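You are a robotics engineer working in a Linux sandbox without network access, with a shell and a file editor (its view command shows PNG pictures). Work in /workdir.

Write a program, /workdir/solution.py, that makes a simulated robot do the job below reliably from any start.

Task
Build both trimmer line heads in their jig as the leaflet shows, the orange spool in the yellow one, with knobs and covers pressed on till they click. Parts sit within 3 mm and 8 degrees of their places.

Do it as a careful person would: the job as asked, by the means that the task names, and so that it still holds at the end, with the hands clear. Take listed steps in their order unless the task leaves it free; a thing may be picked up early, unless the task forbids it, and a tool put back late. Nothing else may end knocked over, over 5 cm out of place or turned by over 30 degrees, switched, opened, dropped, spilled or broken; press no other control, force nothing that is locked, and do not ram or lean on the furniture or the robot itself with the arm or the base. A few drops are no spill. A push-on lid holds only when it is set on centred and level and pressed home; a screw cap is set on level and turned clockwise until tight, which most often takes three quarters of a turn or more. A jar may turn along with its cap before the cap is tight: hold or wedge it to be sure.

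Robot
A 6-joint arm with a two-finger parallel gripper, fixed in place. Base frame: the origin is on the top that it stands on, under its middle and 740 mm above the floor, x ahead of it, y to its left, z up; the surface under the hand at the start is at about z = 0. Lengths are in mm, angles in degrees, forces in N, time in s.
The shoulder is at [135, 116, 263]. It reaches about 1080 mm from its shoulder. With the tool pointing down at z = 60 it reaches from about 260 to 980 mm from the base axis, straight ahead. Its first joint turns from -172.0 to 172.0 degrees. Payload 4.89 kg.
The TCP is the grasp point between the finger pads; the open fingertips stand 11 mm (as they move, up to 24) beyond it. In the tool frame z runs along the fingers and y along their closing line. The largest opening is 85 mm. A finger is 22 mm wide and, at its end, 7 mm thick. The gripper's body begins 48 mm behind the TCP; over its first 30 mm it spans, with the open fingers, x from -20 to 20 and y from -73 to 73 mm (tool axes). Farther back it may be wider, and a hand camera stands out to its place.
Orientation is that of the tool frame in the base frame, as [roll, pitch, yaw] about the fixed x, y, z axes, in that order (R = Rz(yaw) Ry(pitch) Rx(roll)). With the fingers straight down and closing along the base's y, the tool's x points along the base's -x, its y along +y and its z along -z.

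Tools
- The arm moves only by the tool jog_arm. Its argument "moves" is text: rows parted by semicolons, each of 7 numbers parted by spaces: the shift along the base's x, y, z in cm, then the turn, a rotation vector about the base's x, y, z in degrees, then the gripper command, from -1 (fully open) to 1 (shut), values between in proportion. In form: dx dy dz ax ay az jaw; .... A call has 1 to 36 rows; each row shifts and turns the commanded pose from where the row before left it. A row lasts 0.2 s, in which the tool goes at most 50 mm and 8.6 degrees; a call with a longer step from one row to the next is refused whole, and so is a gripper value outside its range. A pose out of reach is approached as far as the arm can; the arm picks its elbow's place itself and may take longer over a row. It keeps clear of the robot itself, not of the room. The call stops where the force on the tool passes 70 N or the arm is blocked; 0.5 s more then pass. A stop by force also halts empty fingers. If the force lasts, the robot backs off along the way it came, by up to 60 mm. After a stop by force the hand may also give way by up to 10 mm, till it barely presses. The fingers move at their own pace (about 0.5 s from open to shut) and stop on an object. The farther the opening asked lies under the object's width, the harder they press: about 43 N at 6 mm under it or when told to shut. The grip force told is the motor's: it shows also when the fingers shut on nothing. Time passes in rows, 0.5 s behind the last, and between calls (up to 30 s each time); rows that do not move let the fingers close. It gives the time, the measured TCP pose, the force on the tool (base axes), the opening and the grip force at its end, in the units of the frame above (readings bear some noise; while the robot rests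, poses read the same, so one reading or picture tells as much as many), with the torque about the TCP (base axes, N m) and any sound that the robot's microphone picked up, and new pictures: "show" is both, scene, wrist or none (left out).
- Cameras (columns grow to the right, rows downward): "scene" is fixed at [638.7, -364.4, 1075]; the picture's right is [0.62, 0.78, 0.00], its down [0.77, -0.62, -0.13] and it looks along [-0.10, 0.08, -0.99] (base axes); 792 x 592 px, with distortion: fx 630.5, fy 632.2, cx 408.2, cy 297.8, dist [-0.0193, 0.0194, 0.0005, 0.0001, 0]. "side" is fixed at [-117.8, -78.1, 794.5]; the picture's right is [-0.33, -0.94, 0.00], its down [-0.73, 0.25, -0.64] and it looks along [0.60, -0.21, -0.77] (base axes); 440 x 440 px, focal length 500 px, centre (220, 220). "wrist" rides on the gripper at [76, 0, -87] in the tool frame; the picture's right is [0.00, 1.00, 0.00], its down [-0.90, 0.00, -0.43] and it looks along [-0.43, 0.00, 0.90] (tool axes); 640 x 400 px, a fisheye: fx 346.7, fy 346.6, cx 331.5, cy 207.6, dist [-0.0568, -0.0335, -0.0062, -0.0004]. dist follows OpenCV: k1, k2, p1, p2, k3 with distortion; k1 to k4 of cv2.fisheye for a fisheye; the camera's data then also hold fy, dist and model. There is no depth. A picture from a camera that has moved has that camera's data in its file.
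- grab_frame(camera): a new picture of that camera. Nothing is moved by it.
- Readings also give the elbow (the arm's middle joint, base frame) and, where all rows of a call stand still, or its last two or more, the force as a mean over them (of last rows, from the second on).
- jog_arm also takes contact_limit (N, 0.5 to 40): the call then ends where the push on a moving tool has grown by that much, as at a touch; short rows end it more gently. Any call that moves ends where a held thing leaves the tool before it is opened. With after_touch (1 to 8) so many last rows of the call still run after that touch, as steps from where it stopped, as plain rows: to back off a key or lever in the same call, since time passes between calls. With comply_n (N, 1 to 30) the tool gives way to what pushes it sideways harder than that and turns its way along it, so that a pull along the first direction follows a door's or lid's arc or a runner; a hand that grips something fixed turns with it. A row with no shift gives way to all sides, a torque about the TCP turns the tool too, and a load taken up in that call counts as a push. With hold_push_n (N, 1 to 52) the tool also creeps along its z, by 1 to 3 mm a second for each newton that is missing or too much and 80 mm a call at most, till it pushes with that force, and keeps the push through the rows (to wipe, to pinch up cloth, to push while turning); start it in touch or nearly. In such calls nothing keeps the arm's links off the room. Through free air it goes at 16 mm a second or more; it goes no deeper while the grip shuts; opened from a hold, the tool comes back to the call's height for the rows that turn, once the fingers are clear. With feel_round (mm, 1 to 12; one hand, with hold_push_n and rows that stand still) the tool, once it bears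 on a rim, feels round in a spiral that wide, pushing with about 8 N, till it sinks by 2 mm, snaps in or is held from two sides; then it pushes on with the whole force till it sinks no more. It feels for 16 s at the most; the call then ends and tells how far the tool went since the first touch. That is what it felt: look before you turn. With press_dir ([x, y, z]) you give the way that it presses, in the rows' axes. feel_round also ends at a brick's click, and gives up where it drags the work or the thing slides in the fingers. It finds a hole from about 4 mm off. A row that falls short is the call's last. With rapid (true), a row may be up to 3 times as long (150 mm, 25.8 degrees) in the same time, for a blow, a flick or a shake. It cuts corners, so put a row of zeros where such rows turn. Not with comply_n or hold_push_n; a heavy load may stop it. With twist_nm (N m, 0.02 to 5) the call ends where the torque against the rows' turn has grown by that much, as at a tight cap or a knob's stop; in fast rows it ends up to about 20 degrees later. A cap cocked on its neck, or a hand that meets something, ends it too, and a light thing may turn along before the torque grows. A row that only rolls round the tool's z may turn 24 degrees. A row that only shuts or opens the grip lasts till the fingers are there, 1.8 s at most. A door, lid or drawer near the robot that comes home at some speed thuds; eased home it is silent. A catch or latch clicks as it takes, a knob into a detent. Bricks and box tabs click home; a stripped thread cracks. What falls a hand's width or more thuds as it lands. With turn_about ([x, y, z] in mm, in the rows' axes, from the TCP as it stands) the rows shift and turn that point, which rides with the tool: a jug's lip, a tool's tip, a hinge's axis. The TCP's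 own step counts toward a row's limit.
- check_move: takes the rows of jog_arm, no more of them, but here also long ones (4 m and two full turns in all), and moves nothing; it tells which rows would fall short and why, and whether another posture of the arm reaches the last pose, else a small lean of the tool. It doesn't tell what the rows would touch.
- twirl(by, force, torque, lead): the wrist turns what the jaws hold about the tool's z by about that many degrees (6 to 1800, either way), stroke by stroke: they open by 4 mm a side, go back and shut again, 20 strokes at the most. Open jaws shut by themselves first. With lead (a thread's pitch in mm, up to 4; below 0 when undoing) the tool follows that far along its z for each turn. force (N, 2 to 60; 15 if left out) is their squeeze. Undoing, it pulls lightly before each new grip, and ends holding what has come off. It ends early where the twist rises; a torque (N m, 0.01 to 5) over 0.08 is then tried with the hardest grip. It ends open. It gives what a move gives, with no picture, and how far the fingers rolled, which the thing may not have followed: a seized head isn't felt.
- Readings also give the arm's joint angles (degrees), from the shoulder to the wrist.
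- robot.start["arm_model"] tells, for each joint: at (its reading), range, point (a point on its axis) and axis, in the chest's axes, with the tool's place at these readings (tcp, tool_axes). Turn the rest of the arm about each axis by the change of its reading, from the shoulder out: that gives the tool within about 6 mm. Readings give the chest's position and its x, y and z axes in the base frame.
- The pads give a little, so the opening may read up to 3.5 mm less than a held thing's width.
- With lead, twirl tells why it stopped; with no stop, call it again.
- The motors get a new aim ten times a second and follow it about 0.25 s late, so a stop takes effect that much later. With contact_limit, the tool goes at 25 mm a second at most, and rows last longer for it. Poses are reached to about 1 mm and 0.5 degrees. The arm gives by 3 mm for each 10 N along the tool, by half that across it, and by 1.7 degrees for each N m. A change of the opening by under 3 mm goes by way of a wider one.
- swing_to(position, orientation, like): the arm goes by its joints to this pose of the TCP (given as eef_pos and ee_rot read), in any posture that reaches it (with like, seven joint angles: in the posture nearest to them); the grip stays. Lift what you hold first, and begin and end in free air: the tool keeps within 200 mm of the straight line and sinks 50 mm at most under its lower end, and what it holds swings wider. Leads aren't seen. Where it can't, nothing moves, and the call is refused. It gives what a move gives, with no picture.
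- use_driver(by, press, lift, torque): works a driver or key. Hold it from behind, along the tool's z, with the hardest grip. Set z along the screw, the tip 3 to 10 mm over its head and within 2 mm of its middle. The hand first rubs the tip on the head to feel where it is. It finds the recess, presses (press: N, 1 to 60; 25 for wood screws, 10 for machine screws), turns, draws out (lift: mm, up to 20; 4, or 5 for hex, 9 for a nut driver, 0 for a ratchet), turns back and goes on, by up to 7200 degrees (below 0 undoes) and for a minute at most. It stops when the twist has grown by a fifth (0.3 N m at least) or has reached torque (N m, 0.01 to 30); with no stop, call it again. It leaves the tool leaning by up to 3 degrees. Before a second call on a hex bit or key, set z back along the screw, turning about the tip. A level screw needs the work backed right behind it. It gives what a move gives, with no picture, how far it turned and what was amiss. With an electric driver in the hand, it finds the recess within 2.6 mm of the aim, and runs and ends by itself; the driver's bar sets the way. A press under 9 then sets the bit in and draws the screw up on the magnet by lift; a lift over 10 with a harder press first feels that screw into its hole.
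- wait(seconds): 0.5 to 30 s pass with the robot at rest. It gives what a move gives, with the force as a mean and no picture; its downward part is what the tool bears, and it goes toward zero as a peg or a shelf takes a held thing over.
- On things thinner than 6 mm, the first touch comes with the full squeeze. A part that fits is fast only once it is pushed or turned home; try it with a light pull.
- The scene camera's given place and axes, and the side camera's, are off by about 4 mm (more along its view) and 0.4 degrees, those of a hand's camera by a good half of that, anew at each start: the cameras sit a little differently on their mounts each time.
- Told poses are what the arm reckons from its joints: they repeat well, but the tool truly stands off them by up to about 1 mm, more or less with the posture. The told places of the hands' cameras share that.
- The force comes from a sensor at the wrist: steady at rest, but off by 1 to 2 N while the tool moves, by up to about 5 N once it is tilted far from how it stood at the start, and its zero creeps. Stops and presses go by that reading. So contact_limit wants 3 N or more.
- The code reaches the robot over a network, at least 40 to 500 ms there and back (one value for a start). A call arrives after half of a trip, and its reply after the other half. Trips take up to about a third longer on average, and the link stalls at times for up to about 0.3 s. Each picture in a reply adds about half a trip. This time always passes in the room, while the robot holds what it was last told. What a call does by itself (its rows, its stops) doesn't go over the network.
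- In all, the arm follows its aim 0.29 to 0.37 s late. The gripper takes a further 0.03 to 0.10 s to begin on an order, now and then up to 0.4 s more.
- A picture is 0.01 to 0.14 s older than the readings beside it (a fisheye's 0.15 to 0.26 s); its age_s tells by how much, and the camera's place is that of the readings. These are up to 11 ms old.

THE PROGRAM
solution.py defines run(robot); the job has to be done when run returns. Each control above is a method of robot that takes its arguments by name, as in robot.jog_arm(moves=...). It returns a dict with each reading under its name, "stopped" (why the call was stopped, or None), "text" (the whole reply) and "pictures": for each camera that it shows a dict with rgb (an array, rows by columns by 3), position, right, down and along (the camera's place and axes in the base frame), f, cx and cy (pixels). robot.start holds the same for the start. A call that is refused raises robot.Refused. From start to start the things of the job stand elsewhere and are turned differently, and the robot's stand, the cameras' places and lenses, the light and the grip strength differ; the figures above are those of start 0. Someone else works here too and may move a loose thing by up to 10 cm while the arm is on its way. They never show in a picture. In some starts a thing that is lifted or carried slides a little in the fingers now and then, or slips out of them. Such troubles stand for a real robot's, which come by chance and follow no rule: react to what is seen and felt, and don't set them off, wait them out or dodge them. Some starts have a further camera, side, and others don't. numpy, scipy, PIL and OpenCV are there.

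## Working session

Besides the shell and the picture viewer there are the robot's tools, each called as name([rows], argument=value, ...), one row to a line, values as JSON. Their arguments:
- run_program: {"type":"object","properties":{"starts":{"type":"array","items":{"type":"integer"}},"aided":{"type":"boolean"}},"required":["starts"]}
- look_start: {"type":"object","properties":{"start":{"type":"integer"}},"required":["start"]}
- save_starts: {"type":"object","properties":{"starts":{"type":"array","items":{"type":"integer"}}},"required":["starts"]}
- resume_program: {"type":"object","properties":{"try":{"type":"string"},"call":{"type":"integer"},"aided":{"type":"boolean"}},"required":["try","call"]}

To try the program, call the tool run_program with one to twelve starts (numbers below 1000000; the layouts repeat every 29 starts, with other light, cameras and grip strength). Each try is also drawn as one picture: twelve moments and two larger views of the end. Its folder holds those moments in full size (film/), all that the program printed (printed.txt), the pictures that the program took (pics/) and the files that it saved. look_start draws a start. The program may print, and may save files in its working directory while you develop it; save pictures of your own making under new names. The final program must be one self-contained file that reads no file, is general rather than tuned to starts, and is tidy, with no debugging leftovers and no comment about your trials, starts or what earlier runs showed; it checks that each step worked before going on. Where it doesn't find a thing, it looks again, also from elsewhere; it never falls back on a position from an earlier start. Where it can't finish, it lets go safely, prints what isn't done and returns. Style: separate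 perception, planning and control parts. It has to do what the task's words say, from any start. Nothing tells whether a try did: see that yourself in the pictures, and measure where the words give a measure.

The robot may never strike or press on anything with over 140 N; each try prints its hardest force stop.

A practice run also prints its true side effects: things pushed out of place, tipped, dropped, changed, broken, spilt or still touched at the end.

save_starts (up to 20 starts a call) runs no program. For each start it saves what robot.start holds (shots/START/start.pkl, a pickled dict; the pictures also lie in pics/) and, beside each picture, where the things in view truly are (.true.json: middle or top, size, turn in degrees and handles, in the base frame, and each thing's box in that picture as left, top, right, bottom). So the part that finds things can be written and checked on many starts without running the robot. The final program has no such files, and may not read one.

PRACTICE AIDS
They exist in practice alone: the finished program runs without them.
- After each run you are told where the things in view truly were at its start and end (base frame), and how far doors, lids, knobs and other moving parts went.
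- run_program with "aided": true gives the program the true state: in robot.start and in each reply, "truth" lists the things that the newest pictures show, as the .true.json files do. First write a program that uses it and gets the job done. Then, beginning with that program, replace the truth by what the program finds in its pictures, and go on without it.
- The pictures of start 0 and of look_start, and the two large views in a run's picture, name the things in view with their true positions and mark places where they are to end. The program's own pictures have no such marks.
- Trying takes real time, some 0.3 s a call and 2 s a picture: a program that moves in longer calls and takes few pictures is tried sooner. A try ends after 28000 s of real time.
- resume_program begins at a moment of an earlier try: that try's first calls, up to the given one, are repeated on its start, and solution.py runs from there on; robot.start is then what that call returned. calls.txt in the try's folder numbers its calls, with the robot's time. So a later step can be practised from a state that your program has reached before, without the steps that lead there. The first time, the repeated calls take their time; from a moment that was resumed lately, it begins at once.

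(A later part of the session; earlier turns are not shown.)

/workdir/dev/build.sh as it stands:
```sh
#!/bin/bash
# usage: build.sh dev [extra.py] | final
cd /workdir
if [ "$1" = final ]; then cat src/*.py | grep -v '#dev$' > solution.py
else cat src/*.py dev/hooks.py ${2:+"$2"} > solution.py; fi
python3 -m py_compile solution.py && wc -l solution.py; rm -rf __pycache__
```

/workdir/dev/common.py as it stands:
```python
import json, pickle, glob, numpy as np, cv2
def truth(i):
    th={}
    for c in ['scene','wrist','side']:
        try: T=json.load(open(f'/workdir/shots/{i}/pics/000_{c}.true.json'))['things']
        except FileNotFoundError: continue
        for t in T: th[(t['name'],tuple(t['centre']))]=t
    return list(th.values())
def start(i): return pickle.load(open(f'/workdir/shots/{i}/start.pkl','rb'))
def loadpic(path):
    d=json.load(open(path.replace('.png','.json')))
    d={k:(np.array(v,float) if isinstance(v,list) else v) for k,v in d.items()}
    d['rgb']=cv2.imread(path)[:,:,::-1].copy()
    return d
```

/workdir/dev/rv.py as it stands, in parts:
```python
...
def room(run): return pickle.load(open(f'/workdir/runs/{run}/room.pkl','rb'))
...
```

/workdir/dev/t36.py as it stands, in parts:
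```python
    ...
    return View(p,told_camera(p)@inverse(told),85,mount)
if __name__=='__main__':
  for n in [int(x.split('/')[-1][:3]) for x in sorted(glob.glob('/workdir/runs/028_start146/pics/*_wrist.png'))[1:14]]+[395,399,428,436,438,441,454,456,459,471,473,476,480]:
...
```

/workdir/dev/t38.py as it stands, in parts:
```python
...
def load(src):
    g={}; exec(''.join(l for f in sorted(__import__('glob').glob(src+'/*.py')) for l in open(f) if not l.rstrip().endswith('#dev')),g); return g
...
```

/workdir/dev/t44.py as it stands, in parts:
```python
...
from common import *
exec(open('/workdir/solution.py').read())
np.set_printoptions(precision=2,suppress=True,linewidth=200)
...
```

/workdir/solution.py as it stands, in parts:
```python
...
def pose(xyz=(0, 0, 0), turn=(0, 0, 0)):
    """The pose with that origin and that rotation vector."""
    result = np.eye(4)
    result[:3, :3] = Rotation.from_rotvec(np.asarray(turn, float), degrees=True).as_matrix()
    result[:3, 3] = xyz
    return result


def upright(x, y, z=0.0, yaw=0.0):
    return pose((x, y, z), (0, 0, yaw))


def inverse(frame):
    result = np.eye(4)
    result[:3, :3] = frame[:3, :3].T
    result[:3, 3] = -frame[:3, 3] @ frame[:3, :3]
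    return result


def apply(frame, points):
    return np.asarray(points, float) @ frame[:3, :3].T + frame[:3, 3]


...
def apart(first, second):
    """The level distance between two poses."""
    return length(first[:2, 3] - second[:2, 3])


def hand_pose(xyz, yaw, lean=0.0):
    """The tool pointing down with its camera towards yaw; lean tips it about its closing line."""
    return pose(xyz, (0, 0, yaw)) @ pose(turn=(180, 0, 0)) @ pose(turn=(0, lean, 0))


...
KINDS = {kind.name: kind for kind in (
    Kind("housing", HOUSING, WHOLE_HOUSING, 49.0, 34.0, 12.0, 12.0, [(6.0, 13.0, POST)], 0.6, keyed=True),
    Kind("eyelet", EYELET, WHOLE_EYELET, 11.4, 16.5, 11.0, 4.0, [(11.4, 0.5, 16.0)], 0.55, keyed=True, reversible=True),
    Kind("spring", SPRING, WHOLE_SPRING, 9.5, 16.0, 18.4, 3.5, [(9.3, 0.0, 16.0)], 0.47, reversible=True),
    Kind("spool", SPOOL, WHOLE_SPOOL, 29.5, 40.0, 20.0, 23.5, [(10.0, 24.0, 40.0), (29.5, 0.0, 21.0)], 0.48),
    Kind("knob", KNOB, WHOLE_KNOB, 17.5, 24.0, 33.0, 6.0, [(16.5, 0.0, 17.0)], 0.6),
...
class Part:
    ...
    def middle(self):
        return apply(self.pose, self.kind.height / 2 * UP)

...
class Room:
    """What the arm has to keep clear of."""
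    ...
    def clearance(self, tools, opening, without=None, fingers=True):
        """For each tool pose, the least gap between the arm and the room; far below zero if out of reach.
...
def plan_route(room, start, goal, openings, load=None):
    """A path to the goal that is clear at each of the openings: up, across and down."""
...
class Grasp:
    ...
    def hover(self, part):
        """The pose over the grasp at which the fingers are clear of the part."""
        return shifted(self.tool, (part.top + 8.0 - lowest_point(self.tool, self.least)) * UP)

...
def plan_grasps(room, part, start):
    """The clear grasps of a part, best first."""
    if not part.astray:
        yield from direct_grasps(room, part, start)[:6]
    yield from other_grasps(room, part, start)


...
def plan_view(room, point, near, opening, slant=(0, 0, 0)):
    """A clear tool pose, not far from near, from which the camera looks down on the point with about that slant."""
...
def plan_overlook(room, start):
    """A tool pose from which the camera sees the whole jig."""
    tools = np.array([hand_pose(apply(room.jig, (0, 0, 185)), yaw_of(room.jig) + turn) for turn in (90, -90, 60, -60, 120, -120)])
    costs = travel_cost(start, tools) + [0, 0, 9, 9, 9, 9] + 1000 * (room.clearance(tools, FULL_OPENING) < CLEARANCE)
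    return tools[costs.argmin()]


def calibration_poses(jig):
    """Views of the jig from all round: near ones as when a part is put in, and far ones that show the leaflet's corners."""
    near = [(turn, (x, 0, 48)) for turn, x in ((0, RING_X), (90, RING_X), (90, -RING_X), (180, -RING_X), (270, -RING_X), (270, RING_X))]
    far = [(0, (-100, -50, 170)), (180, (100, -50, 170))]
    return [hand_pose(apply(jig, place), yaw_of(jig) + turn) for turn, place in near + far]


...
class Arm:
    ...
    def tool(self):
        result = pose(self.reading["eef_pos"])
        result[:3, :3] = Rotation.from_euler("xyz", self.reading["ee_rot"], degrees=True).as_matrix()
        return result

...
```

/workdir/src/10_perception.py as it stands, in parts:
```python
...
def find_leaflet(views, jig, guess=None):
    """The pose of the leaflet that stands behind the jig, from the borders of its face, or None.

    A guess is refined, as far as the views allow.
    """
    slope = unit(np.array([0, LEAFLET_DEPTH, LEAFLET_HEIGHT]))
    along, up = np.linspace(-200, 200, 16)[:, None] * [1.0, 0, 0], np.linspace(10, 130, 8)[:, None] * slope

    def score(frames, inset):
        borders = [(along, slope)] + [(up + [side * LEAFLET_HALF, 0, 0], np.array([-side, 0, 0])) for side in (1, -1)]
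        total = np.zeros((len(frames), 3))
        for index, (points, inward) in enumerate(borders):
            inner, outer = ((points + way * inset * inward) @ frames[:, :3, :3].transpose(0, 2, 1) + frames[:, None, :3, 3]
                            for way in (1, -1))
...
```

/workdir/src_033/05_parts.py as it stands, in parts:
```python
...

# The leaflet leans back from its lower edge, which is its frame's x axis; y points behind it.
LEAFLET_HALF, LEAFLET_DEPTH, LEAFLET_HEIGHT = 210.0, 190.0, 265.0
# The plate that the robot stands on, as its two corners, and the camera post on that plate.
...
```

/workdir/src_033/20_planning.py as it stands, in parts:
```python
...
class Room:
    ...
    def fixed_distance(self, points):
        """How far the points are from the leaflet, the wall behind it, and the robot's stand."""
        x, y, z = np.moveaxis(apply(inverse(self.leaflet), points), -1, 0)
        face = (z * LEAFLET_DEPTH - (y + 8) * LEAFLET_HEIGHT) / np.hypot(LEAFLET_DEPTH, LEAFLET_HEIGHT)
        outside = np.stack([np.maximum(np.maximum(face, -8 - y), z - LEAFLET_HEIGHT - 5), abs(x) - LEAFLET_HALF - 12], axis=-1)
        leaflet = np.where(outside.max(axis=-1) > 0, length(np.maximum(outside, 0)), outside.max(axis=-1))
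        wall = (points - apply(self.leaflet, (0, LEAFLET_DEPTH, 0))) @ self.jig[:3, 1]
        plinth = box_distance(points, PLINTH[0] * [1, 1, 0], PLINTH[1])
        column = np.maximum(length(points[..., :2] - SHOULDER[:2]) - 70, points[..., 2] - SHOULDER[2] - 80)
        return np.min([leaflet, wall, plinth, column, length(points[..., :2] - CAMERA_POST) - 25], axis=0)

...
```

View /workdir/v/a.png

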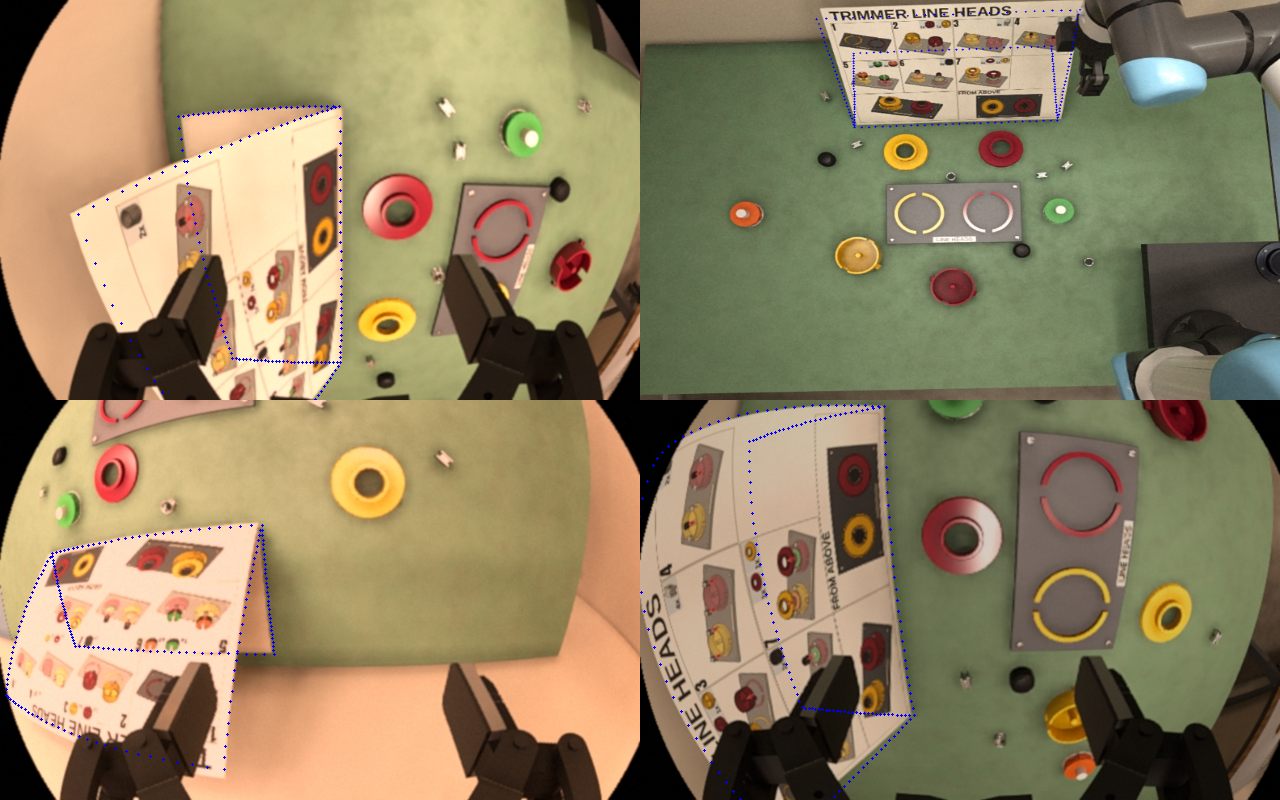

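```bash
cd /workdir; python3 - <<'E'
import re
def sub(p,a,b,n=1):
    s=open(p).read(); assert s.count(a)>=1,(p,a); open(p,'w').write(s.replace(a,b))
sub('src/05_parts.py','''# The leaflet leans back from its lower edge, which is its frame's x axis; y points behind it.
LEAFLET_HALF, LEAFLET_DEPTH, LEAFLET_HEIGHT = 210.0, 190.0, 265.0''','''# The leaflet leans back from its lower edge, which is its frame's x axis; y points behind it, along its flat foot.
LEAFLET_HALF, LEAFLET_LEAN, LEAFLET_HEIGHT, LEAFLET_FOOT = 210.0, 135.0, 265.0, 193.0''')
sub('src/20_planning.py','(0, LEAFLET_DEPTH, 0)','(0, LEAFLET_FOOT, 0)')
sub('src/20_planning.py','LEAFLET_DEPTH','LEAFLET_LEAN')
sub('src/10_perception.py','LEAFLET_DEPTH','LEAFLET_LEAN')
E
dev/build.sh final; cd dev; grep -l plan_grasps t*.py; cat t38.py | head -50; python3 - <<'E'
import pickle
j=pickle.load(open('jigs.pkl','rb')); print(type(j), len(j)); print(list(j.items())[0] if isinstance(j,dict) else j[0])
E
```

```text
1870 solution.py
t15.py
t18.py
t22.py
t31.py
t32.py
t4.py
# first leaning grasp for parts lying in typical ways: old against new
import numpy as np, time
def load(src):
    g={}; exec(''.join(l for f in sorted(__import__('glob').glob(src+'/*.py')) for l in open(f) if not l.rstrip().endswith('#dev')),g); return g
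for g in (load('/workdir/src_027'),load('/workdir/src')):
    pose,upright,K=g['pose'],g['upright'],g['KINDS']; print('----')
    for name,turn,xy in [('knob',0,(171.4,-224.4)),('spool',0,(201,-135)),('cover',0,(450,-200)),('housing',0,(450,-200)),('eyelet',0,(450,-200)),('spring',0,(450,-200)),('spring',90,(450,-200)),('eyelet',90,(450,-200)),('eyelet',-90,(450,-200)),('knob',90,(450,-200)),('spool',90,(450,-200)),('spool',125,(450,-200)),('cover',12,(450,-200)),('knob',180,(450,-200))]:
        room=g['Room'](upright(300,-350,0,90),upright(530,-420,0,-90))
        p=g['Part'](K[name],'',upright(*xy,0,20)@pose(turn=(turn,0,0) if turn>=0 else (0,90,0)),astray=True); p.pose[2,3]-=p.hull[:,2].min(); room.loose=[p]
        t=time.time(); gr=next(g['other_grasps'](room,p,g['hand_pose']((300,-350,185),180)),None)
        pts=g['apply'](gr.tool,np.vstack([g['finger_points'](round(o)) for o in (gr.opening,gr.most+2)])) if gr else 0
        print(name,turn,gr and ((gr.tool[:3,3]-p.middle).round(1).tolist(),'lean',round(np.degrees(np.arcsin(gr.tool[2,0]))),int(gr.release_lean),bool(gr.rights_it),'gap',round((pts[:,2]-room.relief(p.middle)(pts)).min().item(),1)),round(time.time()-t,1))
<class 'dict'> 40
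(0, (array([[ 9.99999863e-01,  5.23182503e-04,  7.65992820e-06,
         5.00323335e+02],
       [-5.23182499e-04,  9.99999863e-01, -5.67997011e-07,
        -2.51791838e+02],
       [-7.66022432e-06,  5.63989393e-07,  1.00000000e+00,
        -7.22353177e-05],
       [ 0.00000000e+00,  0.00000000e+00,  0.00000000e+00,
         1.00000000e+00]]), array([[-9.96240160e-01,  8.66345392e-02,  7.65992820e-06,
         3.79356318e+02],
       [-8.66345392e-02, -9.96240160e-01, -5.67997011e-07,
        -4.74002734e+02],
       [ 7.58191994e-06, -1.22947578e-06,  1.00000000e+00,
         7.28148219e-04],
       [ 0.00000000e+00,  0.00000000e+00,  0.00000000e+00,
         1.00000000e+00]])))
```

```bash
cd /workdir/dev; cat > t47.py <<'E'
# every part of every layout, in the job's order: is there a grasp, a view and a route?
import sys, time
from common import *
exec(open('/workdir/solution.py').read())
np.set_printoptions(precision=0,suppress=True,linewidth=200)
J=pickle.load(open('jigs.pkl','rb'))
NAMES={'eyelet':'eyelet','housing':'housing','spring':'spring','spool':'spool','knob':'knob','cover':'cover'}
def layout(n):
    th={}
    for m in [k for k in list(range(40))+list(range(1000,1200)) if k%29==n]:
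        for t in truth(m): th[(t['name'],round(t['centre'][0]/4),round(t['centre'][1]/4))]=t
    parts=[];leaf=None
    for t in th.values():
        if 'leaflet' in t['name']: leaf=upright(*t['centre'][:2],yaw=t['yaw'])@pose((0,-96.5,0)); continue
        k=[k for k in NAMES if k in t['name']][0]; p=Part(KINDS[k],'',upright(*t['centre'][:2],yaw=t['yaw']))
        if all(apart(p.pose,q.pose)>10 for q in parts): parts.append(p)
    return J[n][0],leaf if leaf is not None else J[n][1],sorted(parts,key=lambda p:list(KINDS).index(p.kind.name))
if __name__=='__main__':
  for n in range(int(sys.argv[1]),29,2):
    jig,leaf,parts=layout(n); room=Room(jig,leaf); room.loose=list(parts); start=plan_overlook(room,hand_pose(apply(jig,(0,0,185)),180))
    cal=room.clearance(calibration_poses(jig),85); out=[]
    for p in parts:
        ok=None
        for i,g in zip(range(30),plan_grasps(room,p,start)):
            try: plan_route(room,start,g.hover(p),(g.opening,)); v=plan_view(room,p.pose[:3,3],g.tool,g.opening); plan_route(room,start,v,(85,g.opening)); ok=g; break
            except Trouble: pass
        if not ok or not ok.direct or i: out.append(f"{p} {p.middle[:2]} leaf{apply(inverse(leaf),p.middle)[:2]} "+('NONE' if not ok else f"try{i} lean {np.degrees(np.arcsin(ok.tool[2,0])):.0f} rights {ok.rights_it}"))
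        room.loose.remove(p)
    print(n,len(parts),'cal',cal,*['\n     '+o for o in out],flush=True)
E
python3 t47.py 0 > /tmp/a0.txt 2>&1 & python3 t47.py 1 > /tmp/a1.txt 2>&1; wait; cat /tmp/a0.txt /tmp/a1.txt
```

```text
0 14 cal [ 19.  19.  19.  19.  19.  19. 115. 141.] 
     housing [351.  -4.] leaf[   3. -465.] try0 lean -11 rights True
2 14 cal [ 19.  19.  19.  19.  19.  19. 139. 140.] 
     housing [ 219. -145.] leaf[ 343. -376.] try0 lean -22 rights True
4 14 cal [  19.   19.   19. -100.   19.   19.  107.  104.] 
     eyelet [  31. -475.] leaf[ -57. -437.] try0 lean 13 rights True 
     spool [ 127. -240.] leaf[-288. -333.] try0 lean 13 rights True
6 14 cal [ 19.  19.  19.  19.  19.  19. 115. 140.] 
     eyelet [ 181. -518.] leaf[269.  10.] try0 lean 0 rights True
8 14 cal [ 19.  19.  19.  19.  19.  19. 116. 141.] 
     housing [ 299. -119.] leaf[ 236. -350.] try0 lean -11 rights True 
     eyelet [ 179. -269.] leaf[ 359. -202.] try0 lean 0 rights True
10 14 cal [  19.   19.   19. -100.   19.   19.  136.  116.] 
     eyelet [604. 135.] leaf[-257.   39.] try0 lean -22 rights True 
     knob [ 282. -112.] leaf[-296. -365.] try0 lean 13 rights True
12 14 cal [  19.   19.   19. -100.   19.   19.  114.  115.] 
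     spool [225. -47.] leaf[-377. -310.] try0 lean 26 rights True 
     knob [ 240. -176.] leaf[-248. -295.] try0 lean 13 rights True 
     cover [ 537. -788.] leaf[364.   1.] try0 lean -11 rights True
14 14 cal [ 19.  19.  19.  19.  19.  19. 140. 139.] 
     spring [ 240. -227.] leaf[ 376. -283.] try0 lean 0 rights True
16 14 cal [ 19.  19.  19.  19.  19.  19. 140. 140.]
18 14 cal [ 19.  19.  19.  19.  19.  19.  32. 101.] 
     eyelet [-123. -360.] leaf[ 275. -178.] try0 lean 50 rights True 
     spring [-143. -300.] leaf[ 326. -216.] try0 lean 57 rights True 
     spool [ 147. -287.] leaf[  96. -393.] try0 lean 0 rights True 
     knob [ 369. -927.] leaf[-453.    4.] try0 lean -22 rights True 
     cover [  17. -539.] leaf[  58. -112.] try0 lean 0 rights True
20 14 cal [ 19.  19.  19.  19.  19.  19. 139. 140.] 
     spring [ 253. -121.] leaf[ 313. -384.] try0 lean -22 rights True 
     knob [ 824. -545.] leaf[-272.   20.] try0 lean -11 rights True
22 14 cal [ 19.  19.  19.  19.  19.  19. 138. 141.] 
     cover [ 930. -465.] leaf[-380.  -42.] try0 lean -22 rights True
24 14 cal [ 19.  19.  19.  19.  19.  19. 140. 140.] 
     eyelet [ 251. -211.] leaf[ 286. -306.] try0 lean 0 rights True 
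     spool [ 824. -592.] leaf[-294.   65.] try0 lean 26 rights True
26 14 cal [ 19.  19.  19.  19.  19.  19. 138. 140.] 
     housing [327. -83.] leaf[ 166. -447.] try0 lean -11 rights True 
     knob [ 962. -329.] leaf[-460. -179.] try0 lean -11 rights True
28 14 cal [ 19.  19.  19.  19.  19.  19. 127. 140.] 
     eyelet [ 759. -593.] leaf[-273.   74.] try0 lean -22 rights False 
     spring [ 238. -178.] leaf[ 240. -350.] try0 lean 13 rights True
1 14 cal [ 19.  19.  19.  19.  19.  19. 140. 141.] 
     knob [ 861. -501.] leaf[-324.   -7.] try0 lean -11 rights True
3 14 cal [ 19.  19.  19.  19.  19.  19. 129. 141.] 
     eyelet [ 249. -191.] leaf[ 290. -347.] try0 lean 13 rights True 
     knob [ 901. -473.] leaf[-357.  -53.] try0 lean 13 rights True
5 14 cal [ 19.  19.  19.  19.  19.  19. 111. 140.] 
     housing [202. -74.] leaf[ 243. -357.] try0 lean -33 rights True 
     knob [ 214. -242.] leaf[ 243. -188.] try0 lean 0 rights True
7 14 cal [  19.   19.   19. -100.   19.   19.  101.  100.] 
     housing [ 165. -914.] leaf[ 432. -292.] try0 lean -11 rights True 
     spool [  23. -327.] leaf[-150. -454.] try0 lean -22 rights True
9 14 cal [  19.   19.   19. -100.   19.   19.  115.  115.] 
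     eyelet [ 202. -377.] leaf[  -8. -326.] try0 lean 0 rights True 
     knob [ 210. -178.] leaf[-207. -325.] try0 lean 13 rights True
11 14 cal [  19.   19.   19. -100.   19.   19.  114.  116.] 
     spool [ 241. -108.] leaf[-388. -263.] try0 lean -22 rights True 
     spool [ 403. -861.] leaf[ 367. -114.] try0 lean -11 rights True
13 14 cal [ 19.  19.  19.  19.  19.  19. 138. 140.] 
     spring [ 320. -131.] leaf[ 297. -376.] try0 lean 0 rights True
15 14 cal [ 19.  19.  19.  19.  19.  19. 115. 137.]
17 14 cal [ 19.  19.  19.  19.  19.  19. 135. 140.] 
     eyelet [ 271. -546.] leaf[263.  10.] try0 lean 0 rights True 
     knob [ 926. -393.] leaf[-395. -132.] try0 lean -11 rights True
19 14 cal [ 19.  19.  19.  19.  19.  19. 139. 140.] 
     eyelet [332. -64.] leaf[ 276. -446.] try0 lean 13 rights True
21 14 cal [ 19.  19.  19.  19.  19.  19. 138. 140.] 
     spring [ 937. -281.] leaf[-436. -216.] try0 lean -11 rights True
23 14 cal [ 19.  19.  19.  19.  19.  19. 140. 141.] 
     housing [ 292. -129.] leaf[ 268. -330.] try0 lean -11 rights True 
     eyelet [ 480. -140.] leaf[  80. -326.] try0 lean 0 rights True 
     spool [ 882. -446.] leaf[-333.  -34.] try0 lean -11 rights True
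25 14 cal [ 19.  19.  19.  19.  19.  19. 109.  78.] 
     spool [ 201. -135.] leaf[-294. -323.] try0 lean -22 rights True 
     knob [ 172. -224.] leaf[-206. -354.] try0 lean 13 rights True
27 14 cal [ 19.  19.  17.  19.  17.  19. 124. 140.] 
     housing [ 839. -526.] leaf[-342.   -2.] try0 lean -11 rights True 
     housing [ 261. -123.] leaf[ 243. -395.] try0 lean 13 rights True 
     eyelet [ 963. -187.] leaf[-460. -344.] try0 lean -11 rights True
```

```bash
cd /workdir/dev; cat > t48.py <<'E'
import sys
from t47 import *
n=int(sys.argv[1]); jig,leaf,parts=layout(n)
for name in sys.argv[2:]:
    k=KINDS[name]; print(n,name,'columns: gap to the far side 10,30,50,80,120; rows: depth behind lower edge')
    for y in (-60,-20,20,60,100,140):
        row=''
        for gap in (10,30,50,80,120):
            room=Room(jig,leaf); start=plan_overlook(room,hand_pose(apply(jig,(0,0,185)),180))
            p=Part(k,'',leaf@upright(-210-gap-k.radius,y,yaw=35)); room.loose=[p]; s='   --  '
            for i,g in zip(range(12),plan_grasps(room,p,start)):
                try: plan_route(room,start,g.hover(p),(g.opening,)); v=plan_view(room,p.pose[:3,3],g.tool,g.opening); plan_route(room,start,v,(85,g.opening)); s='   D   ' if g.direct else ' %4.0f%s '%(np.degrees(np.arcsin(g.tool[2,0])),'r' if g.rights_it else ' '); break
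                except Trouble as t: s='  route'
            row+=s
        print('%5d'%y,row,flush=True)
E
timeout 550 python3 t48.py 28 eyelet spring housing > /tmp/a0.txt 2>&1 & timeout 550 python3 t48.py 24 eyelet knob cover > /tmp/a1.txt 2>&1; wait; cat /tmp/a0.txt /tmp/a1.txt; cd ..; dev/build.sh dev
```

```text
28 eyelet columns: gap to the far side 10,30,50,80,120; rows: depth behind lower edge
  -60    D      D      D      D      D   
  -20     0r     0r    D      D      D   
   20    13    -22r   -11r    D     -11r 
   60    --    -33r   -11    -11r   -11r 
  100    --     57     39     26     39r 
  140    --     --     --     --     --  
28 spring columns: gap to the far side 10,30,50,80,120; rows: depth behind lower edge
  -60    D      D      D      D      D   
  -20    D      D      D      D      D   
   20    13r    13r    D      D     -11r 
   60    --     39r   -11r    13r    13r 
  100    --     --     39r   -22r    26r 
  140    --     --     --     --     --  
28 housing columns: gap to the far side 10,30,50,80,120; rows: depth behind lower edge
  -60    D      D      D      D     -11r 
  -20    D      D      D      D     -11r 
   20    D      D      D     -11r    13r 
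   60   -11r    13r    13r    13r   -22r 
  100   -33r    26r    26r    26r   -33r 
  140    --     39r    --     --     --  
24 eyelet columns: gap to the far side 10,30,50,80,120; rows: depth behind lower edge
  -60    D      D      D      D      13r 
  -20     0r     0r    D      13r    13r 
   20    --    -22     39r    13r   -22r 
   60    --     --     26    -22r    26r 
  100    --     --     --     39     --  
  140    --     --     --     --     --  
24 knob columns: gap to the far side 10,30,50,80,120; rows: depth behind lower edge
  -60    D      D      D      D     -11r 
  -20    D      D      D     -11r   -11r 
   20    --      0r   -11r   -11r   -22r 
   60    --     --     26r   -22r    26r 
  100    --     --     --    -33r    --  
  140    --     --     --     --     --  
24 cover columns: gap to the far side 10,30,50,80,120; rows: depth behind lower edge
  -60    D      D      D     -11r    13r 
  -20    D      D     -11r   -11r   -22r 
   20    D     -11r   -11r   -22r    26r 
   60    --    -33r   -22r   -22r    39r 
  100    --     --    -33r    50r    --  
  140    --     --     --     --     --  
1924 solution.py
```

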